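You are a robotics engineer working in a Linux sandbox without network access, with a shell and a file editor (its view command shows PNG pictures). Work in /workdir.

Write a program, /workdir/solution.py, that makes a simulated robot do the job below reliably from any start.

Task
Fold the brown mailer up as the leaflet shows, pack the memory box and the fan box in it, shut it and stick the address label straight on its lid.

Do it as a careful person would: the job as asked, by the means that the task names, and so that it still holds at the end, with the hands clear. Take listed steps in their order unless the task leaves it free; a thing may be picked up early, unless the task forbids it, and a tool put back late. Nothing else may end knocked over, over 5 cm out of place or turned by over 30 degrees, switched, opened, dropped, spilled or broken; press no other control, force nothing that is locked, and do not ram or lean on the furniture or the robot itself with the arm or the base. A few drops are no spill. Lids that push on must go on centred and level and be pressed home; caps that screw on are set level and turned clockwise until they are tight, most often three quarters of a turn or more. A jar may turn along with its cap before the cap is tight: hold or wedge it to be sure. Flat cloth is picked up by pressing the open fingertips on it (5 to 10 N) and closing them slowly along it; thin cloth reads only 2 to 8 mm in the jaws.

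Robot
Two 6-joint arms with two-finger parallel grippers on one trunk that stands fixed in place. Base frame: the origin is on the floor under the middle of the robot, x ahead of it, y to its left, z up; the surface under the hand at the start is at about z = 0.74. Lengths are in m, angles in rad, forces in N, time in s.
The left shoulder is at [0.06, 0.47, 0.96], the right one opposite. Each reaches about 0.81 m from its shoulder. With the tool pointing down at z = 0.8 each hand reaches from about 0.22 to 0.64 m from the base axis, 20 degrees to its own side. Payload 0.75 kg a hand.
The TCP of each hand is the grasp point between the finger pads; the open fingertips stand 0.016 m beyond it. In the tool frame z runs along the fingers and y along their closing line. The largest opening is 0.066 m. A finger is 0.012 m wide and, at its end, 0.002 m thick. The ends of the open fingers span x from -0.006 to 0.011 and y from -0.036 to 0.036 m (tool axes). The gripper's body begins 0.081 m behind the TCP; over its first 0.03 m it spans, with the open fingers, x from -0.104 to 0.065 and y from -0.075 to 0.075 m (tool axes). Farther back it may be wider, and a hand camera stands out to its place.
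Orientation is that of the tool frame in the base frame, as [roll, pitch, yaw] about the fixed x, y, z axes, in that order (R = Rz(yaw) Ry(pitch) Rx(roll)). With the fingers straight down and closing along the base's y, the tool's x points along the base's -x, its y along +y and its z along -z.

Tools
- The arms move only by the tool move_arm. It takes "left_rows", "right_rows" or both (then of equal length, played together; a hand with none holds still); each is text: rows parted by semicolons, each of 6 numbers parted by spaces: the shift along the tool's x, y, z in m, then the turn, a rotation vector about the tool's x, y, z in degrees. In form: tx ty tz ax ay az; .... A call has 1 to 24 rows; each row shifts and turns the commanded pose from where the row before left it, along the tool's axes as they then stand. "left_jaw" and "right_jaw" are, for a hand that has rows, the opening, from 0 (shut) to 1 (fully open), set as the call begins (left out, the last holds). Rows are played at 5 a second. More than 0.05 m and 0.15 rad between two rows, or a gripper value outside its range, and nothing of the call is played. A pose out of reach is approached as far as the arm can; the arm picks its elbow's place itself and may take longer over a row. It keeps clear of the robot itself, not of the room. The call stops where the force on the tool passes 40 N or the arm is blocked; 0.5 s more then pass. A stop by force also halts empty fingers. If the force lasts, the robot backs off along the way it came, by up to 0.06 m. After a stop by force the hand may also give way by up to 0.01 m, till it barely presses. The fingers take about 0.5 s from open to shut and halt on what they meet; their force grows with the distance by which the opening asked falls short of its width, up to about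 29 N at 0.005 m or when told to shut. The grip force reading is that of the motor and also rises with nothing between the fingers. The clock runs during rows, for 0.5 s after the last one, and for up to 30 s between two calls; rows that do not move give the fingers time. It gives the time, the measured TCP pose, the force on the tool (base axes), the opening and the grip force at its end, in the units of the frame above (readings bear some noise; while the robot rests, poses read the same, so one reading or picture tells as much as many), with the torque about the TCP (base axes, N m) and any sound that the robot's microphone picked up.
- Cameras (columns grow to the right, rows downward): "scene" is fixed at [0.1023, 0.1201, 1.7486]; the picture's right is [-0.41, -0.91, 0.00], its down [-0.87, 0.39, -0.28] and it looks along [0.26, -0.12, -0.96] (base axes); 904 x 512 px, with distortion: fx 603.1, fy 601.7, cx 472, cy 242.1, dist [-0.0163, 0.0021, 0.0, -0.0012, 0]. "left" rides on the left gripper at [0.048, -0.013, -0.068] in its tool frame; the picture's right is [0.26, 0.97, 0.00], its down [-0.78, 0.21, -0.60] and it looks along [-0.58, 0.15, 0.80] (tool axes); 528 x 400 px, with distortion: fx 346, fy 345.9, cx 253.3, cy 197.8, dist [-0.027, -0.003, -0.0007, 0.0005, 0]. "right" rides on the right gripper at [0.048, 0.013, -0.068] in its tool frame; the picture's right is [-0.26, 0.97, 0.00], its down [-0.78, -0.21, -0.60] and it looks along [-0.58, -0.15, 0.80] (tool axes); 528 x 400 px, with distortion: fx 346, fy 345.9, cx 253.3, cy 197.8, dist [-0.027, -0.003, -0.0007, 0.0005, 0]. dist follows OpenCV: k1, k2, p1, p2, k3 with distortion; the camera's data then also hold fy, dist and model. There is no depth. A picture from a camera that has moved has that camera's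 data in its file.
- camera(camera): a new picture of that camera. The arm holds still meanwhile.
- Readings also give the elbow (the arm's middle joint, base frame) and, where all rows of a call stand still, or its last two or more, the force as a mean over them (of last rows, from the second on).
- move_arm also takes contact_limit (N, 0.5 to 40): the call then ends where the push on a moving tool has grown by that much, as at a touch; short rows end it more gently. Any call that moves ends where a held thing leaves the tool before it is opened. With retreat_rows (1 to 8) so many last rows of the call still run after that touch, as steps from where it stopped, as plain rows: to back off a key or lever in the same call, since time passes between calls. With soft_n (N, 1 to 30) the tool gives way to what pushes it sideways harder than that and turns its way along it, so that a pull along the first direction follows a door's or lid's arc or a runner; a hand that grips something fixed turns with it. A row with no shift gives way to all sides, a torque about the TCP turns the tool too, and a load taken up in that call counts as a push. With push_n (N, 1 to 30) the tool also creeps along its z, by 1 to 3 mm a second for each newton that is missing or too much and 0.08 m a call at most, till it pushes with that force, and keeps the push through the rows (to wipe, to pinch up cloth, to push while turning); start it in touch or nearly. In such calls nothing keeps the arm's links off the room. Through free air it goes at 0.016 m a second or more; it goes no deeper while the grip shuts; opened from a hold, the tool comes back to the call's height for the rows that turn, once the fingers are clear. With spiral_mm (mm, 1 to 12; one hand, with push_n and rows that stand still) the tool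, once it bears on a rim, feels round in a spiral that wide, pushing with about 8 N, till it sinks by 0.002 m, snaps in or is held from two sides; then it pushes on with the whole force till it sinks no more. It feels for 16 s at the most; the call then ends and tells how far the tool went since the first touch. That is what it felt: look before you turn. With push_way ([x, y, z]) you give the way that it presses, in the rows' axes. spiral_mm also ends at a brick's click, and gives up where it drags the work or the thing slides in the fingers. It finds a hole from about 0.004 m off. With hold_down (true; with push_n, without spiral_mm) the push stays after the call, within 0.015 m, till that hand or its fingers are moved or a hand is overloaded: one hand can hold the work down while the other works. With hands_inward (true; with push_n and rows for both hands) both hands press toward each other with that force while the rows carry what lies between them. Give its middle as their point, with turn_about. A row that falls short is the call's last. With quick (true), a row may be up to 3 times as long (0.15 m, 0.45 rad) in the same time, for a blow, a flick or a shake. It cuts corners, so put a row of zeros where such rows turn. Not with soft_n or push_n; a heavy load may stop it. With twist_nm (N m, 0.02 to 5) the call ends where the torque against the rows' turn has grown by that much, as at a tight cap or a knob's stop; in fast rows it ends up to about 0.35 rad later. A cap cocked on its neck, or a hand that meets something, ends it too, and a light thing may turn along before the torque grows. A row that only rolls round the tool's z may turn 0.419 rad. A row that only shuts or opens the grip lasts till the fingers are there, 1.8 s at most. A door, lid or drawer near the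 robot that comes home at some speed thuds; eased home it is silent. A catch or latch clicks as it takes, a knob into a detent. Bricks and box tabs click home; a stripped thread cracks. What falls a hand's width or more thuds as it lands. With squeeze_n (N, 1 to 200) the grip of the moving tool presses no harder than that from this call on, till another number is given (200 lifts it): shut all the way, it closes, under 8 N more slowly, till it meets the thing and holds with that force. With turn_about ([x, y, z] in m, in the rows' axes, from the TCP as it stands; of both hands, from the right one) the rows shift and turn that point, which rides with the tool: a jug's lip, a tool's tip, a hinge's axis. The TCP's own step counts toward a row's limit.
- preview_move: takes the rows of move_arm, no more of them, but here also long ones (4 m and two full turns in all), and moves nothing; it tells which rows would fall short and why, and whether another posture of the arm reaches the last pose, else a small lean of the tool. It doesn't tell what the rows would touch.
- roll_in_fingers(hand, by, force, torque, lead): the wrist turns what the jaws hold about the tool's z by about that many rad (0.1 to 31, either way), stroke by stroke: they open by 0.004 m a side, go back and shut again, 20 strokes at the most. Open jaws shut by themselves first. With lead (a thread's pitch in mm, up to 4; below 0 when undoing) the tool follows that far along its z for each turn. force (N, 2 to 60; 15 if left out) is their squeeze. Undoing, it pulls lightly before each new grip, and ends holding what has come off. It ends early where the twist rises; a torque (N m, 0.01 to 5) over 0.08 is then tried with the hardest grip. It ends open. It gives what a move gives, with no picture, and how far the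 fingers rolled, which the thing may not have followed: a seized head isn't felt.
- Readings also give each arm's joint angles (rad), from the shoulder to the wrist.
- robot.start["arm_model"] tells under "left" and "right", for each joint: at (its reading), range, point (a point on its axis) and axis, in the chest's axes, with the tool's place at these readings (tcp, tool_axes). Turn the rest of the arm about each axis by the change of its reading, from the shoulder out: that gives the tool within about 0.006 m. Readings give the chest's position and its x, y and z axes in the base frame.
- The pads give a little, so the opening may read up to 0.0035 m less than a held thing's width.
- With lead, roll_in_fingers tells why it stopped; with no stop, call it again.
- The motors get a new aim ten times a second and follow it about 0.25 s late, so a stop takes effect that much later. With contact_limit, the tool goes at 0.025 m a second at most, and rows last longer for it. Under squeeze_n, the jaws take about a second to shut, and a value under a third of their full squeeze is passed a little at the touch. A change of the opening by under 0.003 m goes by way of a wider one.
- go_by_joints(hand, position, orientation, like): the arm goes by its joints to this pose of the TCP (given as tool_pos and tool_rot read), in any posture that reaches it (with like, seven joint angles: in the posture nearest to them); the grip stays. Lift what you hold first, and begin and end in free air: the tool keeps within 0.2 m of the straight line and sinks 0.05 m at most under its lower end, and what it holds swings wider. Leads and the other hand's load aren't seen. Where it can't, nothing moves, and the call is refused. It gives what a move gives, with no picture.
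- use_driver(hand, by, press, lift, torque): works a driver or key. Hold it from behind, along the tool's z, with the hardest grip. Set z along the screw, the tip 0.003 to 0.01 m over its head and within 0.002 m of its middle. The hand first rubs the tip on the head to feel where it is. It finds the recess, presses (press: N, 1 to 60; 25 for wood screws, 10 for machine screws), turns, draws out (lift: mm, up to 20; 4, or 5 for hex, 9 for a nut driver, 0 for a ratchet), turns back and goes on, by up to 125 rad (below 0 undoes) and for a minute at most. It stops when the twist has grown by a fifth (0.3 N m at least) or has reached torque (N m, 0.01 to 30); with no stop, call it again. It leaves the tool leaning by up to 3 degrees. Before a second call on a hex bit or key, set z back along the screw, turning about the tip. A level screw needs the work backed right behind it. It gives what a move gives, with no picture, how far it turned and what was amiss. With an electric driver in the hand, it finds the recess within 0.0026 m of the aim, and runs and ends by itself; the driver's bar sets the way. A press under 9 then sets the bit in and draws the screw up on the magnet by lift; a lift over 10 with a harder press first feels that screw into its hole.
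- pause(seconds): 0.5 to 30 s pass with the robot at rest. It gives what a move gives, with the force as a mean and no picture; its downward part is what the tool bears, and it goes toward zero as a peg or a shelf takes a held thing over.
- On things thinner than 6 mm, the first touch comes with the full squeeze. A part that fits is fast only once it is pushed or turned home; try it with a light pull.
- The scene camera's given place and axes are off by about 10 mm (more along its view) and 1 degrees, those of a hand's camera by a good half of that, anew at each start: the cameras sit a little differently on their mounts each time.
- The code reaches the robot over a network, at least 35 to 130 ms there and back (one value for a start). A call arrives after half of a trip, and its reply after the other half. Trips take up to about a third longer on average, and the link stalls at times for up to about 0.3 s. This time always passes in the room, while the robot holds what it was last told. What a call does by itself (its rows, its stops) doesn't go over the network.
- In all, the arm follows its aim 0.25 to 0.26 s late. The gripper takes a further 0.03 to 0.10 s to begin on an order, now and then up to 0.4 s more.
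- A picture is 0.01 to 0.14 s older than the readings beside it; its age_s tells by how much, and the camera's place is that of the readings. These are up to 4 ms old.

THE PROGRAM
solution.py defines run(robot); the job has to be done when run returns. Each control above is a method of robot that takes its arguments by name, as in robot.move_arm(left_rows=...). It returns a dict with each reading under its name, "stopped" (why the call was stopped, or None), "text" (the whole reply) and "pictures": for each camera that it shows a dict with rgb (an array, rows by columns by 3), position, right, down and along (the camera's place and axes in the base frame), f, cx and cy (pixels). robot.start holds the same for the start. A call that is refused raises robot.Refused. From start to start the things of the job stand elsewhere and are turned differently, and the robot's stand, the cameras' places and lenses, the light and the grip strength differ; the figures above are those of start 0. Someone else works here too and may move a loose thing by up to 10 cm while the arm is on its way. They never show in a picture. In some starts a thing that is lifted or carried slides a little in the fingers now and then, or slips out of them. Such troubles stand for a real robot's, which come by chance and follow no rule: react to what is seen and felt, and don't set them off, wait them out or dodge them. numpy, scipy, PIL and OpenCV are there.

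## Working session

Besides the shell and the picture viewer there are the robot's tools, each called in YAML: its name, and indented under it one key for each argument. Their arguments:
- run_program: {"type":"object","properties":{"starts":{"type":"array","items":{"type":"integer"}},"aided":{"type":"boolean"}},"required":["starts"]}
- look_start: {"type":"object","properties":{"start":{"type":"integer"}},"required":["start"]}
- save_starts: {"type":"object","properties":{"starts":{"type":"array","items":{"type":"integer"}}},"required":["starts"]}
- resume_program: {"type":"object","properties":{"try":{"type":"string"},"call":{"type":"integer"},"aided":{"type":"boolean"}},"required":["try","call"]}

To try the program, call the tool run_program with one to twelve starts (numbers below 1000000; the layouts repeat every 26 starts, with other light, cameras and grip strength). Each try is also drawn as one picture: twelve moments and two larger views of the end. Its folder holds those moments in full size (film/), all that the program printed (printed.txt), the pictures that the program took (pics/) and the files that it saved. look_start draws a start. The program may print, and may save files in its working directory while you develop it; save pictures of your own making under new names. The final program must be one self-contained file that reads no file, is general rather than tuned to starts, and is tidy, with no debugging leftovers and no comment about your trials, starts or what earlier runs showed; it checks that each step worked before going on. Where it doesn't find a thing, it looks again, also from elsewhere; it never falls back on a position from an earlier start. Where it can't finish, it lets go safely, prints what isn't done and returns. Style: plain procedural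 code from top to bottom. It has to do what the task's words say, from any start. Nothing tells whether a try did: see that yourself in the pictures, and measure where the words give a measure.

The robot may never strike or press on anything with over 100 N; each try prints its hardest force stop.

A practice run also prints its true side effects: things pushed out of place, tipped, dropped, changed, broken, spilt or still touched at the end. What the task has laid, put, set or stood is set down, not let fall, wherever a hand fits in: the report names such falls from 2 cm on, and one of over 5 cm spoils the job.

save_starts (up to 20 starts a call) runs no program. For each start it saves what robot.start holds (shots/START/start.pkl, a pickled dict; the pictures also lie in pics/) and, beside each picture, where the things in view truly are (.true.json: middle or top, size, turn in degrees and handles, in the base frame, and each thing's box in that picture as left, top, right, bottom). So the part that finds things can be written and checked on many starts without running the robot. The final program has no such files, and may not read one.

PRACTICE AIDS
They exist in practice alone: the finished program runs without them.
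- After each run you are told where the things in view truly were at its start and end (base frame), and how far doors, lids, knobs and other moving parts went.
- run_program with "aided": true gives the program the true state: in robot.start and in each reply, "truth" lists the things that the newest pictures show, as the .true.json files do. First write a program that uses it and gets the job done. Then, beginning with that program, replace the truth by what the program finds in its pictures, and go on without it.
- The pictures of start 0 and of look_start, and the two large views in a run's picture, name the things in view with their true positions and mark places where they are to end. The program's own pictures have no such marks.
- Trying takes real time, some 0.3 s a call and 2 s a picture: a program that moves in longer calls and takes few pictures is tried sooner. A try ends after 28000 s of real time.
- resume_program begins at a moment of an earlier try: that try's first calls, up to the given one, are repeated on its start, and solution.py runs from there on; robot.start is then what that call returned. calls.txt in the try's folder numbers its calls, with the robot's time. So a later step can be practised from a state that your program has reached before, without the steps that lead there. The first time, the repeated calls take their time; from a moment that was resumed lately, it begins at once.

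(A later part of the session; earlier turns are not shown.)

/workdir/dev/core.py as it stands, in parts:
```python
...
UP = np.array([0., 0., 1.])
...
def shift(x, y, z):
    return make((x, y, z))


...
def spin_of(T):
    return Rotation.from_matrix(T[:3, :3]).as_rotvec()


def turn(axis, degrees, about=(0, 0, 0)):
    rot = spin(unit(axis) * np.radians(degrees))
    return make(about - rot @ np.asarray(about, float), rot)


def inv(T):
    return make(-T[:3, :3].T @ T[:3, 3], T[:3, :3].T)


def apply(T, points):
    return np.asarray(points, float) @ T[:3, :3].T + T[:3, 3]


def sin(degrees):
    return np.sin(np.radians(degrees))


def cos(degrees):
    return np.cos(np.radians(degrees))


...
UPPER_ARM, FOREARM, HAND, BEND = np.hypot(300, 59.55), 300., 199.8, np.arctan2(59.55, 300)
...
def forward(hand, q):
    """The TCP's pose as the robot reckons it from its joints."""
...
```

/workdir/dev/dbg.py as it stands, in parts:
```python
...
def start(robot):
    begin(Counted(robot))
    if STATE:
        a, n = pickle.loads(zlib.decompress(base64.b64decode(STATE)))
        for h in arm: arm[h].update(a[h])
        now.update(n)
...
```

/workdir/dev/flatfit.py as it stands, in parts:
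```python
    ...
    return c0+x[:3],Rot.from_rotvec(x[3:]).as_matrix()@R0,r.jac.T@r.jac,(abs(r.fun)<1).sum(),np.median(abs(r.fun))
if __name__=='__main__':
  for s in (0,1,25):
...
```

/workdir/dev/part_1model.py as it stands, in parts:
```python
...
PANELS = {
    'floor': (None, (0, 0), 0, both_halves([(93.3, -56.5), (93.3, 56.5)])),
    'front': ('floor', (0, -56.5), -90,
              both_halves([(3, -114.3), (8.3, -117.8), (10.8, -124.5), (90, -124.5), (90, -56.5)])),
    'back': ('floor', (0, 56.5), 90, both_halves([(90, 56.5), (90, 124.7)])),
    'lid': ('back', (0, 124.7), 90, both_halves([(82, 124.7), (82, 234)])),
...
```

```bash
cd /workdir && cat dev/core.py dev/part_1model.py
```

```text
"""Folds the mailer, packs the two boxes, shuts it and sticks the label on.

Lengths are in mm. The world frame is the robot's base frame with z = 0 on the table.
The mailer's frame lies under the middle of its floor: x to the right, y to the lid, z up.
A pose is a 4 x 4 matrix; that of a hand has its origin between the two fingertips.
"""
import cv2
import numpy as np
from scipy.ndimage import map_coordinates
from scipy.optimize import least_squares
from scipy.spatial.transform import Rotation

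L, R = 'left', 'right'
UP = np.array([0., 0., 1.])


class Failed(Exception):
    """A step of the job that could not be done."""


# ---------------------------------------------------------------- geometry

def unit(v):
    return np.asarray(v, float) / np.linalg.norm(v)


def make(p=(0, 0, 0), rot=None):
    T = np.eye(4)
    T[:3, 3] = p
    if rot is not None:
        T[:3, :3] = rot
    return T


def shift(x, y, z):
    return make((x, y, z))


def spin(vector):
    return cv2.Rodrigues(np.asarray(vector, float))[0]


def spin_of(T):
    return Rotation.from_matrix(T[:3, :3]).as_rotvec()


def turn(axis, degrees, about=(0, 0, 0)):
    rot = spin(unit(axis) * np.radians(degrees))
    return make(about - rot @ np.asarray(about, float), rot)


def inv(T):
    return make(-T[:3, :3].T @ T[:3, 3], T[:3, :3].T)


def apply(T, points):
    return np.asarray(points, float) @ T[:3, :3].T + T[:3, 3]


def sin(degrees):
    return np.sin(np.radians(degrees))


def cos(degrees):
    return np.cos(np.radians(degrees))


def heading(v):
    return np.degrees(np.arctan2(v[1], v[0]))


def tool(p, roll, tilt=0, toward=0):
    """Fingertips at p with the camera's side facing roll, then tilted to point toward a heading."""
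    T = turn((sin(toward), -cos(toward), 0), tilt) @ turn(UP, roll) @ turn((1, 0, 0), 180)
    return make(p, T[:3, :3])


def between(A, B, step=35, angle=6.3):
    rv = spin_of(inv(A) @ B)
    way = B[:3, 3] - A[:3, 3]
    n = int(max(1, np.ceil(np.linalg.norm(way) / step), np.ceil(np.degrees(np.linalg.norm(rv)) / angle)))
    return [make(A[:3, 3] + way * i / n, A[:3, :3] @ spin(rv * i / n)) for i in range(1, n + 1)]


# ---------------------------------------------------------------- the arms

TABLE = 740.
SIDE = {L: -1, R: 1}
SHOULDER = {L: np.array([60., 470., 220.]), R: np.array([60., -470., 220.])}
UPPER_ARM, FOREARM, HAND, BEND = np.hypot(300, 59.55), 300., 199.8, np.arctan2(59.55, 300)
TIP = shift(3.6, 0, 16)
LOW = np.array([-3.02, -1.78, 0.3, -3.02, -1.8, -3.02])
HIGH = np.array([3.02, 1.205, 3.07, 3.02, 2.17, 3.02])
MOUNT = {L: make((47.4, -12.6, -67.3), spin(np.radians([-31.15, -23.9, 72.5]))),
         R: make((47.3, 12.3, -68.1), spin(np.radians([-25.65, -33.3, 100.8])))}

now = {}
arm = {L: {}, R: {}}


def about_y(a):
    c, s = np.cos(a), np.sin(a)
    return np.array([[c, 0, s], [0, 1, 0], [-s, 0, c]])


def about_z(a):
    c, s = np.cos(a), np.sin(a)
    return np.array([[c, -s, 0], [s, c, 0], [0, 0, 1]])


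def forward(hand, q):
    """The TCP's pose as the robot reckons it from its joints."""
    s = SIDE[hand]
    waist = about_z(s * q[0])
    fore = waist @ about_y(q[1] + q[2])
    rot = fore @ about_z(s * q[3]) @ about_y(q[4]) @ about_z(s * q[5])
    elbow = SHOULDER[hand] + UPPER_ARM * (waist @ about_y(q[1] + BEND))[:, 2]
    return make(elbow + FOREARM * fore[:, 2] + HAND * rot[:, 2], rot)


def backward(hand, T, near):
    """The joints for a TCP pose that lie nearest to the given ones; too far a pose breaks the elbow's limit."""
    s = SIDE[hand]
    w = T[:3, 3] - HAND * T[:3, 2] - SHOULDER[hand]
    d = min(np.linalg.norm(w), UPPER_ARM + FOREARM - 1e-6)
    q0 = s * np.arctan2(w[1], w[0])
    q1 = (np.arctan2(np.hypot(w[0], w[1]), w[2]) - BEND
          - np.arccos((UPPER_ARM ** 2 + d * d - FOREARM ** 2) / (2 * UPPER_ARM * d)))
    q2 = np.pi + BEND - np.arccos((UPPER_ARM ** 2 + FOREARM ** 2 - d * d) / (2 * UPPER_ARM * FOREARM))
    M = (about_z(s * q0) @ about_y(q1 + q2)).T @ T[:3, :3]
    pitch = np.arccos(np.clip(M[2, 2], -1, 1))
    changes = [np.array([q0, q1, q2, s * np.arctan2(f * M[1, 2], f * M[0, 2]), f * pitch,
                         s * np.arctan2(f * M[2, 1], -f * M[2, 0])]) - near for f in (1, -1)]
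    return near + min(((c + np.pi) % (2 * np.pi) - np.pi for c in changes), key=lambda c: c @ c)


def base_error(hand, errors):
    return make(SHOULDER[hand] + errors[12:15], spin([errors[15], errors[16], 0])) @ make(-SHOULDER[hand])


def true_pose(hand, q, errors=None):
    """Where the fingertips really are; errors: camera mount (6), joint offsets (6), arm base (5)."""
    errors = arm[hand]['errors'] if errors is None else errors
    return base_error(hand, errors) @ forward(hand, q + errors[6:12]) @ TIP


def joints_for(hand, T, near=None):
    errors = arm[hand]['errors']
    near = arm[hand]['q'] if near is None else near
    return backward(hand, inv(base_error(hand, errors)) @ T @ inv(TIP), near + errors[6:12]) - errors[6:12]


def mount(hand, errors=None):
    """The camera's pose in the fingertips' frame."""
    errors = arm[hand]['errors'] if errors is None else errors
    return inv(TIP) @ make(MOUNT[hand][:3, 3] + errors[:3], spin(errors[3:6]) @ MOUNT[hand][:3, :3])


def follow(hand, path, near=None):
    joints = []
    for T in path:
        near = joints_for(hand, T, near)
        joints.append(near)
    return np.array(joints)


def allowed(q):
    return bool(np.all((q > LOW) & (q < HIGH)))


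def read_pose(hand):
    reply = now['reply']
    return make(np.array(reply[hand + '_tool_pos']) * 1000 - TABLE * UP,
                Rotation.from_euler('xyz', reply[hand + '_tool_rot']).as_matrix())


def read_joints(hand):
    return backward(hand, read_pose(hand), np.delete(now['reply'][hand + '_joint angles'], 2))


def where(hand):
    return true_pose(hand, read_joints(hand))


def aim(hand):
    return true_pose(hand, arm[hand]['q'])


def width(hand):
    return now['reply'][hand + '_width'] * 1000


def force(hand):
    return np.array(now['reply'][hand + '_ft_force'])


def lag(q, way):
    """How far the joints stay behind their command, from friction and from the arm's weight."""
    s, c = np.sin([q[1] + q[2], q[3], q[4]]), np.cos([q[1] + q[2], q[3], q[4]])
    elbow = 3.09 * s[0] + 0.54 * (s[0] * c[2] + c[0] * c[1] * s[2])
    shoulder = 5.82 * np.sin(q[1] + BEND) + elbow
    stick = np.array([4.6, 2.6 + 1.65 * abs(shoulder), 3 * elbow, 3.5, 3, 6.7])
    sag = np.array([0, 2.4 * shoulder + 2, 4.3 * elbow, -8.6 * s.prod(), -2, 0])
    return (stick * way - sag) / 1000


def take_over(hand):
    arm[hand].update(command=read_pose(hand), q=read_joints(hand), way=np.zeros(6), trim=np.zeros(6))


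def begin(robot):
    now.update(robot=robot, reply=robot.start, sounds=[])
    for hand in arm:
        arm[hand]['errors'] = np.zeros(17)
        take_over(hand)


def row_to(hand, T):
    a = arm[hand]
    q = joints_for(hand, T)
    a['way'] = np.clip(a['way'] + 300 * (q - a['q']), -1, 1)
    command = forward(hand, np.clip(q + lag(q, a['way']) + a['trim'], LOW - 0.025, HIGH + 0.025))
    step = inv(a['command']) @ command
    a.update(q=q, command=command)
    return ' '.join('%.6f' % v for v in np.r_[step[:3, 3] / 1000, np.degrees(spin_of(step))])


def play(paths, jaws=None, **options):
    """Takes the hands through their lists of poses, one row each. Returns why it stopped, if it did."""
    for hand, path in paths.items():
        for T, q in zip(path, follow(hand, path)):
            if not allowed(q):
                raise Failed('the %s arm does not reach %s %s' % (hand, T[:3, 3].round(), np.degrees(q).round()))
    n = max(len(path) for path in paths.values())
    for first in range(0, n, 24):
        call = {hand + '_jaw': float(np.clip(gap / 66, 0, 1)) for hand, gap in (jaws or {}).items() if not first}
        for hand, path in paths.items():
            call[hand + '_rows'] = ';'.join(row_to(hand, path[min(i, len(path) - 1)])
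                                            for i in range(first, min(n, first + 24)))
        reply = now['reply'] = now['robot'].move_arm(**call, **options)
        if reply['stopped']:
            for hand in paths:
                take_over(hand)
            return reply['stopped']
    return None


def route(hand, poses, step=35, angle=6.3):
    path, last = [], aim(hand)
    for T in poses:
        path += between(last, T, step, angle)
        last = T
    return path


def move(hand, *poses, step=35, angle=6.3, jaw=None, **options):
    return play({hand: route(hand, poses, step, angle)}, None if jaw is None else {hand: jaw}, **options)


def grip(hand, gap, **options):
    play({hand: [aim(hand)] * 2}, {hand: gap}, **options)
    return width(hand)


def swing_path(hand, goal):
    start = arm[hand]['q']
    for n in range(int(np.abs(goal - start).max() / 0.12) + 1, 200):
        path = [true_pose(hand, start + (goal - start) * i / n) for i in range(n + 1)]
        if all(len(between(A, B)) == 1 for A, B in zip(path, path[1:])):
            return path[1:]


def posture(hand, T, flip=False):
    q = joints_for(hand, T)
    if (q[4] < 0) != flip:
        q = q * [1, 1, 1, 1, -1, 1] + [0, 0, 0, np.pi, 0, np.pi]
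    return joints_for(hand, T, (q + np.pi) % (2 * np.pi) - np.pi)


def swing(goals, jaws=None):
    return play({hand: swing_path(hand, q) for hand, q in goals.items()}, jaws)


def reset(hand, T):
    """Goes to a pose given outright, after which the commanded pose is known exactly."""
    q = joints_for(hand, T)
    command = forward(hand, q)
    now['reply'] = now['robot'].go_by_joints(
        hand=hand, position=list((command[:3, 3] + TABLE * UP) / 1000), like=list(np.insert(q, 2, 0)),
        orientation=list(Rotation.from_matrix(command[:3, :3]).as_euler('xyz')))
    arm[hand].update(command=command, q=q, way=np.zeros(6))


# ---------------------------------------------------------------- the mailer

def both_halves(half):
    return half + [(-u, v) for u, v in half[::-1]]


# Each panel: the panel it hangs on, a point of its crease, the way it leads out, its outline on the flat blank.
PANELS = {
    'floor': (None, (0, 0), 0, both_halves([(93.3, -56.5), (93.3, 56.5)])),
    'front': ('floor', (0, -56.5), -90,
              both_halves([(3, -114.3), (8.3, -117.8), (10.8, -124.5), (90, -124.5), (90, -56.5)])),
    'back': ('floor', (0, 56.5), 90, both_halves([(90, 56.5), (90, 124.7)])),
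    'lid': ('back', (0, 124.7), 90, both_halves([(82, 124.7), (82, 234)])),
    'tuck': ('lid', (0, 234), 90,
             both_halves([(77.2, 234), (77.2, 277), (75.7, 284), (71.5, 290.5), (65, 294.8), (58, 296.3)]))}
for side, sign in SIDE.items():
    ear = [(90, 59.5), (139.5, 59.5), (142.5, 62.5), (142.5, 106.4), (118, 120.6), (90, 122.5)]
    for name, parent, outline in (
            ('front ear', 'front', [(u, -v) for u, v in ear[::-1]]),
            ('back ear', 'back', ear),
            ('outer', 'floor', [(93.3, -58), (161.3, -58), (161.3, 58), (93.3, 58)]),
            ('top', side + ' outer', [(161.3, -54), (168.1, -53.7), (168.1, 53.7), (161.3, 54)]),
            ('inner', side + ' top', [(168.1, -53.7), (234, -50.8), (234, 50.8), (168.1, 53.7)]),
            ('wing', 'lid', [(82, 127), (92, 128.6), (102, 133), (112.1, 140.4), (122.1, 150.4), (133.5, 164),
                             (141.5, 175), (141.5, 207.3), (82, 228.4)])):
        PANELS[side + ' ' + name] = (parent, (sign * outline[0][0], 0), 90 - 90 * sign,
                                     [(sign * u, v) for u, v in outline[::sign]])
FLAT = dict.fromkeys(PANELS, 0.)


def crease(name, angle):
    _, point, out, _ = PANELS[name]
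    return turn((sin(out), -cos(out), 0), angle, (*point, 1.5))


def panel(angles, name):
    """Takes points of the flat blank to where they lie in the mailer's frame with the creases at these angles."""
    parent = PANELS[name][0]
    return np.eye(4) if parent is None else panel(angles, parent) @ crease(name, angles[name])


def bite(u, v, toward, hand_up):
    """A hand that holds the flat blank at (u, v) between its pads, pointing toward a heading; hand_up is 1 or -1."""
    z, y = np.array([cos(toward), sin(toward), 0]), hand_up * UP
    return make((u, v, 1.5), np.column_stack([np.cross(y, z), y, z]))


def folding(name, hold, first, *later):
    """The poses of a hand that holds a panel while the creases go through these angles."""
    poses = [panel(first, name) @ hold]
    for change in later:
        n = int(sum(abs(angle - first[key]) for key, angle in change.items()) / 5.5) + 1
        for i in range(1, n + 1):
            angles = {**first, **{key: first[key] + (angle - first[key]) * i / n for key, angle in change.items()}}
            poses.append(panel(angles, name) @ hold)
        first = angles
    return poses
```

```bash
cd /workdir && cat dev/geo.py dev/dbg.py dev/b dev/r dev/mock.py dev/e8.py dev/e9.py; cat /tmp/g2.py 2>/dev/null
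```

```text
exec(open('/workdir/dev/core.py').read()); exec(open('/workdir/dev/part_1model.py').read())
np.set_printoptions(precision=0,suppress=True,linewidth=200)
for h in arm: arm[h].update(errors=np.zeros(17),q=np.array([.5,.3,1.4,0,1.4,.5]))
def boxpts(x,y,z,n=6):
    g=np.stack(np.meshgrid(*[np.linspace(a,b,max(2,int(abs(b-a)/n)+1)) for a,b in (x,y,z)]),-1).reshape(-1,3)
    return g[(np.isin(g[:,0],x)|np.isin(g[:,1],y)|np.isin(g[:,2],z))]
def gripper(w,hand=L):
    f=np.array([(a*(5.2+.34*d),w/2+b*(2.3+.26*d),-d) for d in np.linspace(0,76,20) for a in np.linspace(-1,1,5) for b in (0,.5,1)]); s=SIDE[hand]
    return dict(finger=np.r_[f,f*[1,-1,1]],rail=boxpts((-18,12),(-75,75),(-126,-97)),cam=boxpts((25,62),(13*s-18,13*s+18),(-116,-82)),big=boxpts((-119,-30),(-25,25),(-156,-111)),body=boxpts((-33,27),(-40,40),(-240,-126)))
def dist(P,ang,name):
    q=apply(inv(panel(ang,name)),P); poly=np.array(PANELS[name][3],float); hull=cv2.convexHull(poly.astype(np.float32))[:,0]
    e=np.roll(hull,-1,0)-hull; n=np.c_[e[:,1],-e[:,0]]/np.linalg.norm(e,axis=1)[:,None]
    d=((q[:,None,:2]-hull)*n).sum(2).max(1); return np.hypot(np.maximum(d,0),q[:,2]-1.5)-1.5
def clear(T,w,ang,skip=(),hand=L,lim=8):
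    out=[]
    for k,P in gripper(w,hand).items():
        P=apply(T,P)
        if P[:,2].min()<lim: out.append('%s/table %.0f'%(k,P[:,2].min()))
        for n in PANELS:
            if k=='finger' and n in skip: continue
            d=dist(P,ang,n).min()
            if d<lim: out.append('%s/%s %.0f'%(k,n,d))
    return out
HULL=np.concatenate([boxpts(*b,n=40) for b in (((-18,12),(-75,75),(-126,-97)),((25,62),(-31,31),(-116,-82)),((-119,-30),(-25,25),(-156,-111)),((-33,27),(-40,40),(-240,-126)),((-5,5),(-36,36),(0,-1)))])
def platform(T):
    P=apply(T,HULL); return np.hypot(np.maximum(P[:,0]-175,0),np.maximum(P[:,2]-93,0)).min()
def feasible(poses,hand=L):
    if min(platform(T) for T in poses)<32: return 'p'
    r='x'
    for flip in (False,True):
        Q=follow(hand,poses,posture(hand,poses[0],flip))
        if allowed(Q):
            if abs(np.diff(Q,axis=0)).max()<.35: return '#' if not flip else '+'
            r='s'
        elif r=='x': r=str(np.maximum(LOW-Q,Q-HIGH).max(0).argmax())
    return r
def maps(ops,yaws=(-110,-90,-70,-50),hand=L,ys=range(460,199,-40),xs=range(460,319,-20)):
    for name,variants in ops.items():
        print(name)
        for x in xs:
            print(x,' | '.join('  '.join(''.join(feasible([shift(x,y,0)@turn(UP,yaw)@T for T in poses],hand) for y in ys) for yaw in yaws) for poses in variants))

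import pickle
np.set_printoptions(precision=1, suppress=True, linewidth=250)
PICS = []
def log(*a):
    with open('log.txt', 'a') as f: print(*a, file=f)
def truth():
    for t in now['reply'].get('truth') or []: now.setdefault('T', {})[t['name']] = dict(t, at=now['reply'].get('clock'))
    return now.get('T', {})
def true_mailer():
    m = truth()['brown mailer']
    return shift(m['centre'][0] * 1000, m['centre'][1] * 1000, 0) @ turn(UP, m['yaw'])
def snap(c):
    r = now['robot'].camera(camera=c)
    if 'truth' in r: now['reply']['truth'] = r['truth']
    return r['pictures'][c]
def fmt(v): return '(' + ','.join('%.0f' % a for a in v) + ')'
def tell(tag='', hands=(L, R)):
    T = truth(); m = T.get('brown mailer'); M = inv(now['M']) if 'M' in now else np.eye(4); ck = now['reply'].get('clock')
    log(f"#{now.get('calls',0)} {tag}", *[f"{h[0]}{fmt((M @ where(h))[:3,3])}e{fmt(M[:3,:3] @ (where(h) - aim(h))[:3,3])}F{fmt(M[:3,:3] @ force(h))}w{width(h):.1f}" for h in hands],
        *([f"M{fmt(apply(M, np.array(m['centre']) * 1000 - TABLE * UP))}y{m['yaw']:.0f}t{m['tilt']:.0f}"] if m else []),
        *['%s=%.0f' % (''.join(w[0] for w in n.split()[2:]), t['now']) for n, t in sorted(T.items()) if abs(t.get('now', 0)) > 0.7 and t['at'] == ck])
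def use_cal(s):
    for h in arm: arm[h]['errors'] = np.array(CALS[s, h]) * np.r_[[1] * 3, [.001] * 9, [1] * 3, .001, .001]
import copy, base64, zlib
class Counted:
    def __init__(self, robot): self.robot = robot; self.start = robot.start; self.Refused = robot.Refused
    def __getattr__(self, name):
        def call(**k):
            r = getattr(self.robot, name)(**k); now['calls'] = now.get('calls', 0) + 1
            odd = {a: str(v)[:110] for a, v in r.items() if not a.startswith(('left_', 'right_', 'chest', 'stops so', 'stopped in')) and 'allow a turn' not in a and a not in ('text', 'clock', 'pictures', 'truth') and v}
            if odd and name != 'camera': log('  !!', now['calls'], odd)
            return r
        return call
def mark(name):
    pickle.dump((arm, {k: v for k, v in now.items() if k not in ('robot',)}), open(f'state_{name}.pkl', 'wb')); log('MARK', name, now['calls'])
def start(robot):
    begin(Counted(robot))
    if STATE:
        a, n = pickle.loads(zlib.decompress(base64.b64decode(STATE)))
        for h in arm: arm[h].update(a[h])
        now.update(n)
def which():
    if 'start' not in now: now['start'] = {0.4342: 0, 0.3886: 1, 0.3945: 25}[min((0.4342, 0.3886, 0.3945), key=lambda x: abs(x - now['reply']['left_tool_pos'][0]))]
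    return now['start']

def ang(n): return truth()['brown mailer ' + n]['now']
SERVO = []
_row_to = row_to
def row_to(hand, T):
    r = _row_to(hand, T); SERVO.append(('c', hand, backward(hand, arm[hand]['command'], arm[hand]['q']))); return r
#!/bin/bash
# b <experiment> [run-number mark]: builds solution.py
cd /workdir; cat dev/core.py $(ls dev/part_*.py 2>/dev/null) dev/calvals.py dev/dbg.py dev/$1.py > solution.py
python3 - "$2" "$3" >> solution.py <<'P'
import sys,glob,base64,zlib,pickle
if sys.argv[1]:
    f=glob.glob(f'runs/{sys.argv[1]}*/state_{sys.argv[2]}.pkl')[0]; b=open(f,'rb').read(); print('STATE =',base64.b64encode(zlib.compress(b))); print(f,pickle.loads(b)[1]['calls'],file=sys.stderr)
else: print('STATE = None')
P
python3 -c "import ast;ast.parse(open('solution.py').read())"; date +%T
#!/bin/bash
# show the logs of the last run and make a montage of its pictures
cd /workdir; n=$(ls runs | tail -1 | cut -c1-3); for d in runs/${n}_*; do echo $d $(date +%T); cat $d/log.txt; done
python3 dev/mont.py /tmp/a.png ${1:-4} ${2:-0.7} $(ls runs/${n}_*/pics/*.png | grep -v '/000_' | grep -v scene)
# dry run: an ideal robot without a world
import sys, pickle, json, runpy, os, numpy as np
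from scipy.spatial.transform import Rotation as Rot
s = int(sys.argv[1]) if len(sys.argv) > 1 else 0
G = runpy.run_path('/workdir/solution.py')
class Robot:
    class Refused(Exception): pass
    def __init__(self):
        self.start = pickle.load(open(f'/workdir/shots/{s}/start.pkl', 'rb'))
        T = {}
        for c in ['scene', 'left', 'right']:
            for t in json.load(open(f'/workdir/shots/{s}/pics/000_{c}.true.json'))['things']: T[t['name']] = t
        self.start['truth'] = list(T.values()); self.r = {k: v for k, v in self.start.items() if k != 'arm_model'}; self.n = 0
    def move_arm(self, **k):
        r = self.r = dict(self.r)
        for h in ('left', 'right'):
            if h + '_rows' not in k: continue
            T = G['make'](np.array(r[h + '_tool_pos']) * 1000 - [0, 0, 740], Rot.from_euler('xyz', r[h + '_tool_rot']).as_matrix()); q = np.delete(r[h + '_joint angles'], 2)
            rows = k[h + '_rows'].split(';')
            for row in rows:
                v = np.array(row.split(), float); assert np.linalg.norm(v[:3]) < .05 and np.linalg.norm(v[3:]) < 8.59, v
                T = T @ G['make'](v[:3] * 1000, G['spin'](np.radians(v[3:]))); q0 = q; q = G['backward'](h, T, q)
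                if abs(q - q0).max() > .45: print('JUMP', h, np.degrees(q0).round(), np.degrees(q).round())
            r[h + '_tool_pos'] = list((T[:3, 3] + [0, 0, 740]) / 1000); r[h + '_tool_rot'] = list(Rot.from_matrix(T[:3, :3]).as_euler('xyz')); r[h + '_joint angles'] = list(np.insert(q, 2, 0))
            if h + '_jaw' in k: r[h + '_width'] = k[h + '_jaw'] * .066
        r['clock'] += .5 + .2 * len(rows)
        return r
    def go_by_joints(self, hand, position, orientation, like):
        r = self.r = dict(self.r); r[hand + '_tool_pos'] = position; r[hand + '_tool_rot'] = orientation; r[hand + '_joint angles'] = like; return r
    def pause(self, seconds): self.r['clock'] += seconds; return self.r
    def camera(self, camera): self.n += 1; return dict(pictures={camera: self.start['pictures'][camera]})
os.chdir('/tmp'); open('log.txt', 'w')
r = Robot()
try: G['run'](r); print('mock ok', round(r.r['clock']), 's', r.n, 'pictures')
except Exception as e:
    import traceback; print(''.join(traceback.format_exc().splitlines(True)[3:])[-900:])
def run(robot):
    start(robot); use_cal(1); snap('scene'); now['M'] = true_mailer()
    reset(L, shift(0, 0, 20) @ aim(L))
    name, H, d, l, roll = 'left lid wing', np.array((-82, 191, 1.5)), 180, 59.5, -90
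    e = np.array([cos(d), sin(d), 0])
    G = lambda a, r, o=0, z=0: now['M'] @ tool(H + r * (e * cos(a) + UP * sin(a)) + o * (e * sin(a) - UP * cos(a)) + (z + 4) * UP, roll, a - 90, d)
    move(L, G(40, 90, 0), jaw=28); move(L, G(40, 80, 17), G(40, 45, 17), G(55, 45), G(55, 25), step=8); grip(L, 0); tell('gripped', [L]); snap(L); mark('a')
    for a, t in ((70, 0), (90, 0), (90, 0), (90, 8), (120, 0), (135, 0)):
        if not allowed(joints_for(L, G(a, 25))): continue
        move(L, G(a, 25)); b = ang(name)
        if t: now['reply'] = now['robot'].pause(seconds=t)
        move(L, G(max(55, a - 45), 30), jaw=66); c = ang(name); now['reply'] = now['robot'].pause(seconds=3); tell((a, b, c), []); now['M'] = true_mailer()
        move(L, G(max(55, c), 25)); grip(L, 0)
    for z in (0, 15, 30, 60, 90, 0):
        move(L, G(70, 25, 0, z), step=10); tell(('lift', z), [])
    grip(L, 66); move(L, G(70, 120), G(70, 120, 0, 100)); mark('b')
    rng = np.random.default_rng(1); reset(R, shift(0, 0, -10) @ aim(R)); SERVO.clear()
    global lag
    lag = lambda q, way: 0 * q
    for i in range(22):
        goal = {}
        for h in arm:
            while h not in goal:
                T = tool((rng.uniform(280, 520 if h == L else 400), rng.uniform(170, 500) if h == L else rng.uniform(-300, -50), rng.uniform(150, 200)), rng.uniform(0, 360), rng.uniform(0, 40), rng.uniform(0, 360)); q = posture(h, T)
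                if allowed(q) and q[4] > .3 and abs(q - arm[h]['q']).max() < 1.3 and min(P[2, 3] for P in swing_path(h, q)) > 140 and apply(T, (0, 0, -150))[0] < (560 if h == L else 400): goal[h] = q
        swing(goal)
        for k in range(4):
            if k: play({h: swing_path(h, np.clip(arm[h]['q'] + rng.normal(0, .03, 6), LOW + .01, HIGH - .01)) + [] for h in arm})
            for h in arm: SERVO.append(('r', h, read_joints(h), force(h)))
    pickle.dump(SERVO, open('servo.pkl', 'wb'))
def wait(t): now['reply'] = now['robot'].pause(seconds=t)
def run(robot):
    start(robot); use_cal(1); snap('scene'); now['M'] = true_mailer()
    name, H, d, l, roll = 'left lid wing', np.array((-82, 191, 1.5)), 180, 59.5, -90
    e = np.array([cos(d), sin(d), 0])
    G = lambda a, r, o=0, z=0: now['M'] @ tool(H + r * (e * cos(a) + UP * sin(a)) + o * (e * sin(a) - UP * cos(a)) + z * UP, roll, a - 90, d)
    move(L, G(60, 90), G(60, 25)); grip(L, 0); move(L, shift(-45, 70, 0) @ aim(L), step=10); now['M'] = true_mailer(); tell('gripped', [L])
    for a, t in ((120, 4), (120, 8), (120, 30)):
        move(L, G(a, 25)); b = ang(name); wait(t)
        move(L, G(75, 28), jaw=66); c = ang(name); tell((a, b, c), []); now['M'] = true_mailer()
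        move(L, G(c, 25)); grip(L, 0)
    move(L, G(122, 25)); grip(L, 10); move(L, G(122, 45)); tell('x', [L])
    F = lambda a, r: now['M'] @ tool(H + r * (e * cos(a) + UP * sin(a)) + 3 * UP, roll, 25, d) @ shift(0, -33, 0)
    move(L, F(125, 45), jaw=66); tell('y', [L])
    for a in (140, 160, 175): move(L, F(a, 42), step=6); tell(a, [L])
    snap(L); move(L, shift(0, 0, 80) @ F(150, 42)); tell('free', [L]); mark('a')
    M = now['M'] = true_mailer(); H = np.array((-168, 0, 0.)); l = 66; ax = np.cross(e, UP); down = 7
    P = lambda a, inw, z: M @ make(z * UP - inw * e) @ turn(ax, a, H + 3 * UP + e * (l - 60)) @ tool(H + e * (l + 5 - 33) + 2.4 * UP, roll, -1.2, d)
    swing({L: posture(L, P(0, 0, 90))}, {L: 66}); move(L, P(0, 0, 8), step=20); tell('over', [L]); move(L, P(0, 0, -down), step=4); tell('down', [L])
    grip(L, 0, squeeze_n=11); snap(L); tell('shut', [L])
    for a in (15, 30, 55):
        move(L, P(a, a / 10, -down), angle=4); tell(a, [L])
    mark('b')
exec(open('/workdir/dev/geo.py').read())
def pinch(u,v,out,roll,w=60):
    e=np.array([cos(out),sin(out),0]); E=np.array([u,v,3.])
    return [turn(np.cross(e,UP),a,E-w*e)@tool(E-w/2*e,roll) for a in range(0,61,5)]
A=dict(FLAT); W={**A,'front':90,'back':90}; E={**W,**{k:85 for k in A if 'ear' in k}}
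ops={}

ops['front']=[pinch(u,-124.5,-90,180)[::-1]+between(tool((u,-94,3),180),panel({**A,'front':70},'front')@bite(u,-100,90+k,1))+folding('front',bite(u,-110,90+k,1),{**A,'front':70},{'front':150}) for u,k in ((-40,0),(40,0),(40,-10))]
b=bite(-130,102,-50,-1)
ops['backpinch, wall']=[pinch(-112,121,90,180),pinch(112,121,90,180),folding('left back ear',b,{**A,'back':45},{'back':90},{'back':150,'left back ear':-10})]
ops['lbe']=[folding('left back ear',bite(-130,102,-90+k,-1),W,{'left back ear':140}) for k in (30,40,50)]
ops['rbe']=[folding('right back ear',bite(130,102,-90-k,1),W,{'right back ear':140}) for k in (30,40,50)]
ops['fe']=[folding(s+' front ear',bite(SIDE[s]*128,-102,90-25*SIDE[s],SIDE[s]),W,{s+' front ear':140}) for s in SIDE]
ops['sides']=[pinch(SIDE[s]*234,0,90-90*SIDE[s],-90)[::-1]+between(tool((SIDE[s]*204,0,3),-90),panel({**E,s+' inner':70},s+' inner')@bite(SIDE[s]*205,-25,90+70*SIDE[s],SIDE[s]))+folding(s+' inner',bite(SIDE[s]*205,-25,90+70*SIDE[s],SIDE[s]),{**E,s+' inner':70},{s+' outer':65,s+' top':50,s+' inner':50}) for s in SIDE]
maps(ops,xs=(420,400,380),yaws=(-100,-90,-80),ys=range(420,239,-30))
```

View /workdir/start0/pics/000_scene.png

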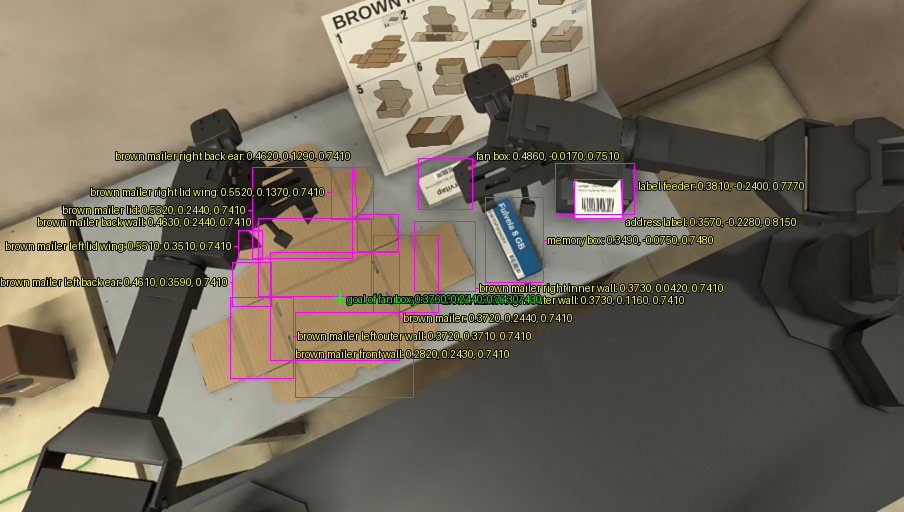

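```bash
cd /workdir && ls pics runs runs/015* && cat shots/0/pics/*scene*.true.json | head -c 5000
```

```text
pics:

runs:
003_start1
004_start0
005_start0
006_start0
006_start1
006_start25
007_start0
008_start0
009_start0
010_start0
011_start0
011_start1
011_start25
012_start0
012_start1
012_start25
013_start1
014_start1
015_start1

runs/015_start1:
calls.txt
film
film.png
log.txt
pics
printed.txt
solution.py
state_a.pkl
state_b.pkl
{"time_s": 0.0, "things": [{"name": "brown mailer", "centre": [0.372, 0.244, 0.741], "size": [0.186, 0.113, 0.003], "yaw": -90.0, "tilt": 0, "foot_top_z": [0.74, 0.743], "box": [270, 252, 399, 360]}, {"name": "memory box", "centre": [0.349, -0.075, 0.748], "size": [0.14, 0.046, 0.017], "yaw": 179.0, "tilt": 0, "foot_top_z": [0.74, 0.757], "box": [485, 197, 543, 282]}, {"name": "brown mailer inside", "top": [0.376, 0.244, 0.743], "size": [0.142, 0.086], "yaw": -90.0}, {"name": "fan box", "centre": [0.486, -0.017, 0.751], "size": [0.095, 0.052, 0.022], "yaw": 91.0, "tilt": 0, "foot_top_z": [0.74, 0.762], "box": [418, 158, 472, 209]}, {"name": "address label", "centre": [0.357, -0.228, 0.815], "size": [0.076, 0.114, 0.0], "yaw": -115.0, "tilt": 0, "foot_top_z": [0.814, 0.816], "box": [574, 179, 622, 218]}, {"name": "brown mailer back wall", "centre": [0.463, 0.244, 0.741], "moves": "turns", "axis": [0.0, -1.0, 0.0], "pivot": [0.429, 0.244, 0.741], "now": -0.0, "shut_open": [90.0, 0.0], "box": [258, 218, 371, 296]}, {"name": "brown mailer right back ear", "centre": [0.462, 0.129, 0.741], "handles": [[0.458, 0.109, 0.741]], "moves": "turns", "axis": [-1.0, 0.0, 0.0], "pivot": [0.464, 0.154, 0.741], "now": 0.0, "shut_open": [90.0, 0.0], "box": [357, 214, 398, 251]}, {"name": "brown mailer lid", "centre": [0.552, 0.244, 0.741], "moves": "turns",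 "axis": [0.0, -1.0, 0.0], "pivot": [0.497, 0.244, 0.741], "now": -0.0, "shut_open": [90.0, 0.0], "box": [252, 167, 352, 258]}, {"name": "brown mailer left back ear", "centre": [0.461, 0.359, 0.741], "handles": [[0.457, 0.378, 0.741]], "moves": "turns", "axis": [1.0, 0.0, 0.0], "pivot": [0.463, 0.334, 0.741], "now": 0.0, "shut_open": [90.0, 0.0], "box": [232, 262, 271, 306]}, {"name": "brown mailer right outer wall", "centre": [0.373, 0.116, 0.741], "moves": "turns", "axis": [-1.0, 0.0, 0.0], "pivot": [0.373, 0.15, 0.741], "now": -0.0, "shut_open": [90.0, 0.0], "box": [373, 235, 438, 312]}, {"name": "brown mailer right inner wall", "centre": [0.373, 0.042, 0.741], "handles": [[0.373, 0.016, 0.741]], "moves": "turns", "axis": [-1.0, 0.0, 0.0], "pivot": [0.373, 0.075, 0.741], "now": 0.0, "shut_open": [90.0, 0.0], "box": [414, 221, 475, 291]}, {"name": "brown mailer left outer wall", "centre": [0.372, 0.371, 0.741], "moves": "turns", "axis": [1.0, 0.0, 0.0], "pivot": [0.372, 0.337, 0.741], "now": -0.0, "shut_open": [90.0, 0.0], "box": [230, 297, 293, 378]}, {"name": "brown mailer front wall", "centre": [0.282, 0.243, 0.741], "moves": "turns", "axis": [0.0, 1.0, 0.0], "pivot": [0.316, 0.243, 0.741], "now": 0.0, "shut_open": [90.0, 0.0], "box": [295, 312, 413, 397]}, {"name": "label feeder", "centre": [0.381, -0.24, 0.777], "size": [0.12, 0.118, 0.075], "yaw": -115.0, "tilt": 0, "foot_top_z": [0.74, 0.815], "box": [555, 163, 634, 214]}, {"name": "brown mailer right lid wing", "centre": [0.552, 0.137, 0.741], "handles": [[0.563, 0.111, 0.741]], "moves": "turns", "axis": [-1.0, 0.0, 0.0], "pivot": [0.55, 0.162, 0.741], "now": 0.0, "shut_open": [90.0, 0.0], "box": [331, 167, 373, 219]}, {"name": "brown mailer left lid wing", "centre": [0.551, 0.351, 0.741], "handles": [[0.562, 0.377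, 0.741]], "moves": "turns", "axis": [1.0, 0.0, 0.0], "pivot": [0.55, 0.326, 0.741], "now": 0.0, "shut_open": [90.0, 0.0], "box": [238, 230, 262, 259]}]}
```

```bash
cd /workdir && cat runs/015_start1/log.txt; cat summ.py | head -30; python3 - <<'P'
import json,glob,collections
c=collections.Counter()
for s in range(26):
    T={}
    for f in glob.glob(f'shots/{s}/pics/*.true.json'):
        for t in json.load(open(f))['things']: T[t['name']]=t
    c.update(k for k in T if not k.startswith('brown mailer '))
print(c)
print([t for k,t in T.items() if 'leaf' in k])
P
cat dev/top.py; ls /tmp/*.py /tmp/*.pkl 2>/dev/null
```

```text
#44 gripped l(-91,193,23)e(0,1,0)F(2,8,-5)w1.9 M(0,-0,1)y-78t0 llw=60
#47 (120, 119.3, 68.6) M(4,-2,2)y-79t0 llw=69
#52 (120, 119.7, 70.8) M(5,-2,2)y-80t0 llw=71
#57 (120, 119.5, 71.1) M(4,1,2)y-80t0 llw=71
#62 x l(-56,189,38)e(2,-2,-2)F(-0,-2,-4)w10.0 M(17,-1,11)y-81t4 llw=104 row=2
#63 y l(-28,192,27)e(-2,1,-0)F(-8,-8,4)w66.1 M(22,-6,1)y-87t0 llw=75
#64 140 l(-22,193,19)e(-2,2,2)F(-9,-10,5)w65.7 M(26,-8,2)y-90t0 llw=73
#65 160 l(-16,198,18)e(-3,7,13)F(-10,-12,17)w64.2 M(31,-3,2)y-90t0 llw=75
#66 175 l(-12,202,18)e(-2,11,24)F(-13,-15,26)w63.7 M(34,0,2)y-90t0 llw=76
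#68 free l(-16,191,90)e(-0,-0,-1)F(0,-1,-4)w65.9 M(34,-1,2)y-90t0 llw=71
MARK a 68
#70 over l(-206,1,10)e(-0,1,-0)F(1,1,4)w65.9 M(0,0,2)y-90t0 llw=71 riw=1
#71 down l(-206,1,3)e(-0,1,7)F(-2,-7,32)w65.4 M(0,0,2)y-90t0 liw=1 llw=71 lwt=-1 riw=1
#73 shut l(-204,1,2)e(2,1,7)F(-1,-8,35)w60.2 M(0,0,2)y-90t0 liw=1 llw=71 lwt=-1
#74 15 l(-196,2,9)e(7,2,5)F(2,-10,24)w43.6 M(-1,1,2)y-90t0 liw=1 llw=71
#75 30 l(-198,-1,11)e(1,-1,-1)F(-3,-4,2)w22.4 M(-11,-1,2)y-90t0 llw=71
#76 55 l(-187,-0,20)e(1,-0,-2)F(-4,-4,4)w0.1 M(-11,-1,2)y-90t0 llw=71
MARK b 76
import json,pickle
for s in range(26):
    T={}
    for c in ['scene','left','right']:
        for t in json.load(open(f'shots/{s}/pics/000_{c}.true.json'))['things']: T[t['name']]=t
    d=pickle.load(open(f'shots/{s}/start.pkl','rb'))
    print(s, 'cam',d['pictures']['scene']['position'], d['pictures']['scene']['rgb'].shape, 'L',d['left_tool_pos'],'R',d['right_tool_pos'], d['chest position'])
    for n in T:
        if 'size' in T[n] and 'inside' not in n: print('    ',n,T[n]['centre'],T[n]['size'],T[n]['yaw'])
Counter({'brown mailer': 26, 'memory box': 26, 'fan box': 26, 'address label': 26, 'label feeder': 19, 'mailer leaflet': 9})
[]
import pickle,numpy as np,cv2,sys
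tiles=[]
for s in map(int,sys.argv[1:]):
    d=pickle.load(open(f'shots/{s}/start.pkl','rb'))['pictures']['scene']
    X,Y=np.meshgrid(np.arange(.9,.1,-.0033),np.arange(.9,-.55,-.0033),indexing='ij'); P=np.stack([X,Y,X*0+.74],-1)-d['position']
    z=P@d['along']; u=d['f']*(P@d['right'])/z+d['cx']; v=d['f']*(P@d['down'])/z+d['cy']
    t=cv2.remap(d['rgb'],u.astype(np.float32),v.astype(np.float32),cv2.INTER_LINEAR)
    for x in np.arange(.2,.9,.1):
        for y in np.arange(-.5,.9,.1): cv2.circle(t,(int((.9-y)/.0033),int((.9-x)/.0033)),2 if abs(y)<.01 or abs(x-.4)<.01 else 1,(255,0,0),-1)
    cv2.putText(t,str(s),(5,20),0,.7,(0,255,0),2); tiles.append(t)
cv2.imwrite('/tmp/a.png',np.vstack([np.hstack(tiles[i:i+4]) for i in range(0,len(tiles),4)])[...,::-1])
/tmp/cal0.pkl
/tmp/cal1.pkl
/tmp/cal25.pkl
/tmp/g1.py
/tmp/g2.py
/tmp/state_a.pkl
/tmp/state_b.pkl
/tmp/state_c.pkl
/tmp/t.py
```

```bash
cd /workdir && cat > dev/layouts.py <<'P'
exec(open('/workdir/dev/geo.py').read())
import json,glob,pickle,sys
def things(s):
    T={}
    for f in glob.glob(f'/workdir/shots/{s}/pics/*.true.json'):
        for t in json.load(open(f))['things']: T[t['name']]=t
    return T
def rect(t):
    a,b=np.array(t['size'][:2])*500; return apply(shift(t['centre'][0]*1000,t['centre'][1]*1000,0)@turn(UP,t['yaw']),[(a,b,0),(-a,b,0),(-a,-b,0),(a,-b,0)])
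if __name__=='__main__':
  tiles=[]; k=4.
  for s in range(26):
    T=things(s); d=pickle.load(open(f'/workdir/shots/{s}/start.pkl','rb'))['pictures']['scene']
    X,Y=np.meshgrid(np.arange(.86,.14,-k/1000),np.arange(.78,-.46,-k/1000),indexing='ij'); P=np.stack([X,Y,X*0+.74],-1)-d['position']
    z=P@d['along']; u=d['f']*(P@d['right'])/z+d['cx']; v=d['f']*(P@d['down'])/z+d['cy']
    im=cv2.remap(d['rgb'],u.astype(np.float32),v.astype(np.float32),cv2.INTER_LINEAR)
    px=lambda P:np.int32(np.c_[(780-P[:,1])/k,(860-P[:,0])/k])
    m=T['brown mailer']; M=shift(m['centre'][0]*1000,m['centre'][1]*1000,0)@turn(UP,m['yaw'])
    for n in PANELS: cv2.polylines(im,[px(apply(M,np.c_[PANELS[n][3],np.zeros(len(PANELS[n][3]))]))],True,(255,200,0),1)
    for n,c in (('memory box',(0,80,255)),('fan box',(255,255,255)),('address label',(0,255,0)),('label feeder',(255,0,255)),('mailer leaflet',(255,0,0))):
        if n in T: cv2.polylines(im,[px(rect(T[n]))],True,c,2 if 'box' in n else 1)
    cv2.circle(im,(int(1250/k),int(800/k)),int(740/k),(0,255,255),1)
    cv2.putText(im,str(s),(5,20),0,.7,(0,255,0),2); tiles.append(im)
  tiles+=[0*tiles[0]]*4
  cv2.imwrite('/tmp/a.png',np.vstack([np.hstack(tiles[i:i+5]) for i in range(0,len(tiles),5)])[...,::-1])
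P
python3 dev/layouts.py
```

```text
(no output)
```

View /tmp/a.png

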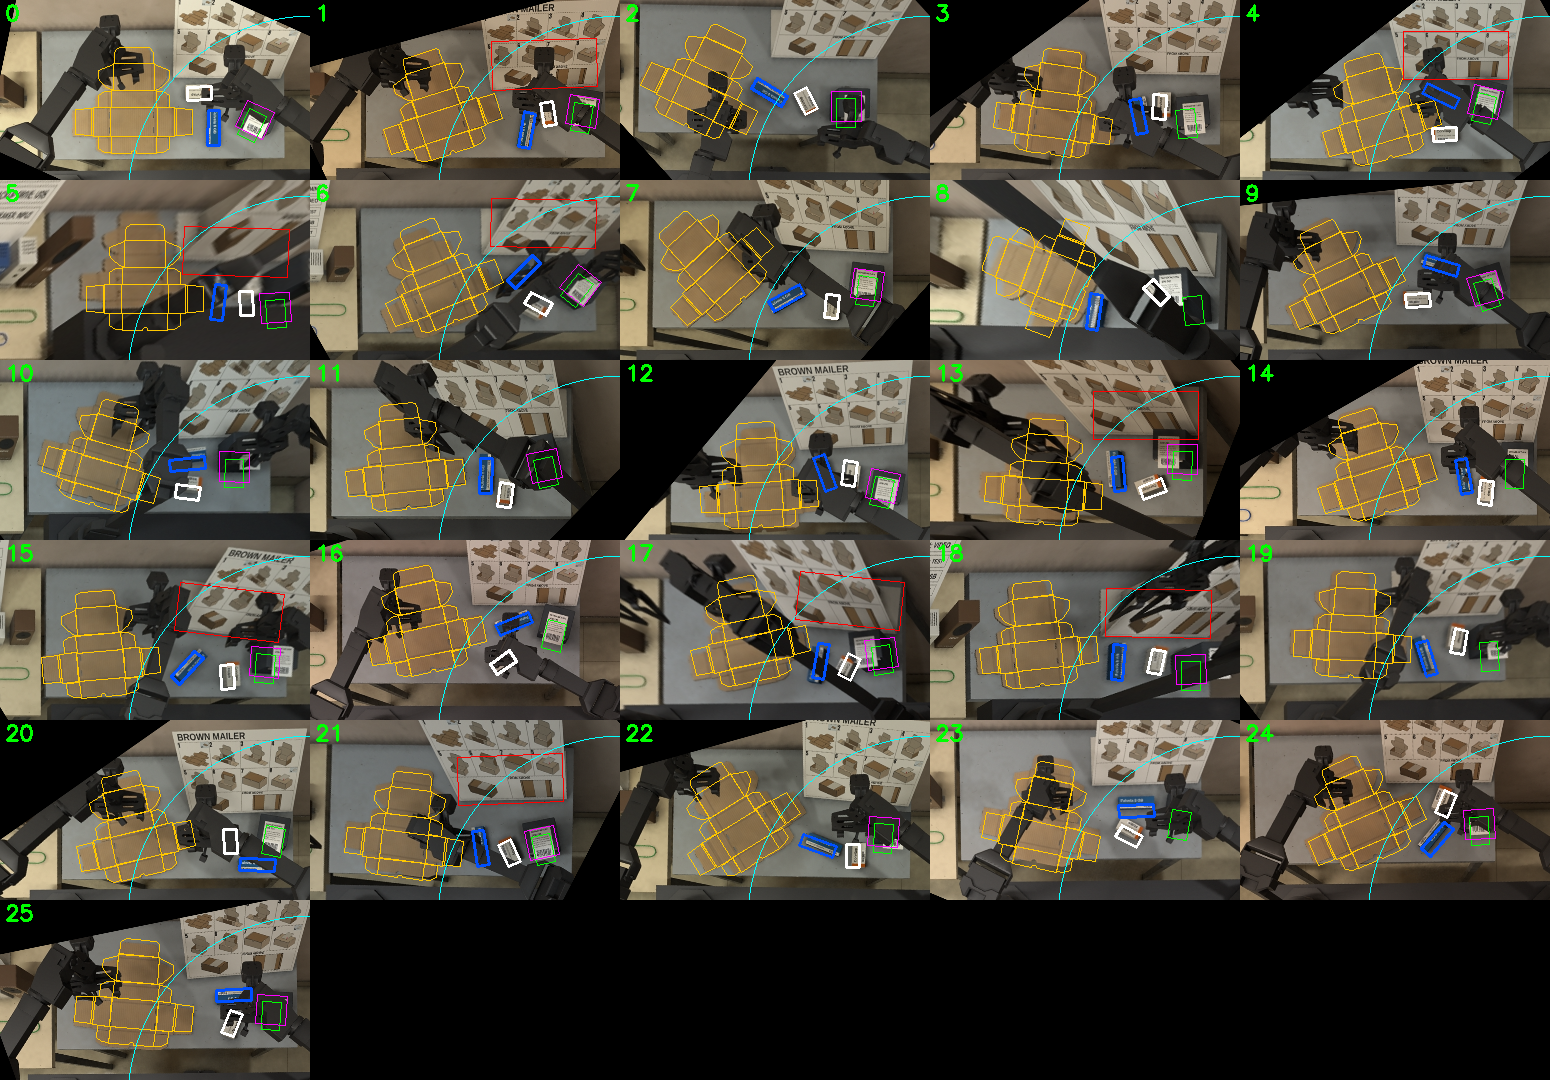

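```bash
cd /workdir
ls runs/*/servo.pkl; cat dev/servofit.py; cat > /tmp/k.py <<'P'
exec(open('/workdir/dev/geo.py').read())
import pickle,glob
np.set_printoptions(precision=2)
def jac(h,q):
    T=forward(h,q); J=[]
    for i in range(6):
        U=forward(h,q+1e-5*np.eye(6)[i]); J.append(np.r_[(U-T)[:3,3]/1000,spin_of(U@inv(T))]/1e-5)
    return np.array(J).T
S=pickle.load(open(glob.glob('/workdir/runs/*/servo.pkl')[0],'rb')); c={}
for H in (L,R):
  A=[];b=[]
  for e in S:
    if e[0]=='c': c[e[1]]=e[2]; continue
    _,h,q,F=e
    if h!=H: continue
    s,k=np.sin([q[1]+q[2],q[3],q[4]]),np.cos([q[1]+q[2],q[3],q[4]]); w=s[0]*k[2]+k[0]*k[1]*s[2]
    G=np.array([[0,np.sin(q[1]+BEND),0,0,0,0],[0,np.cos(q[1]+BEND),0,0,0,0],[0,s[0],s[0],0,0,0],[0,w,w,-s.prod(),k[0]*s[2]+s[0]*k[1]*k[2],0]]).T
    A.append((np.linalg.inv(jac(h,q).T)@np.c_[-np.diag(c[h]-q),-G])[:3]); b.append(F)
  A=np.vstack(A);b=np.hstack(b); x=np.linalg.lstsq(A,b,rcond=None)[0]; print(H,x,np.std(A@x-b),np.std(b))
P
python3 /tmp/k.py
```

```text
runs/013_start1/servo.pkl
exec(open('dev/core.py').read()); import pickle,sys
np.set_printoptions(precision=1,suppress=True,linewidth=200)
def grav(h,q):
    def U(q):
        T=forward(h,q); p=T[:3,3]/1000; Rm=T[:3,:3]; w=p-HAND/1000*Rm[:,2]; e=.22+UPPER_ARM/1000*np.cos(q[1]+BEND)
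        return 9.81*(0.8*(.7*e)+0.73*(e+.55*(w[2]-e))+0.65*(w+0.085*Rm[:,2]-0.012*Rm[:,0])[2])
    return np.array([-(U(q+d)-U(q-d))/2e-4 for d in np.eye(6)*1e-4])
for f in sys.argv[1:]:
  S=pickle.load(open(f,'rb'))
  for h in (L,R):
    seq=[s for s in S if s[1]==h]; G=np.array([grav(h,s[2]) for s in seq]); rd=np.array([s[0]=='r' for s in seq]); Q=np.array([s[2] for s in seq])*1000
    for j in range(6):
        def sim(x):
            q=Q[0,j]; out=[]
            for c,g,r in zip(Q[:,j],G[:,j],rd):
                if r: out.append(c-q); q=c
                else: m=c+x[2]*g+x[3]; b=abs(x[0]+x[1]*abs(g)); q=min(max(q,m-b),m+b)
            return np.r_[out,x*.1]
        r=least_squares(sim,[5,0,0,0.],loss='soft_l1',f_scale=2); print(h,j,'g %.1f..%.1f'%(G[:,j].min(),G[:,j].max()),r.x,'sd %.1f'%r.fun.std())
left [ 3.01e+01  9.13e+01  8.77e+01  1.00e+01 -2.47e+01 -6.26e+00  1.00e+00 -4.97e-01  1.01e+00 -1.16e+10] 1.4892580620269174 3.3523032655688287
right [ 3.12e+01  1.05e+02  7.29e+01 -1.99e+01 -3.92e+01  9.27e+00  1.13e+00 -6.02e-03  7.67e-01  1.59e+10] 1.52480932255343 3.7287395295339785
```

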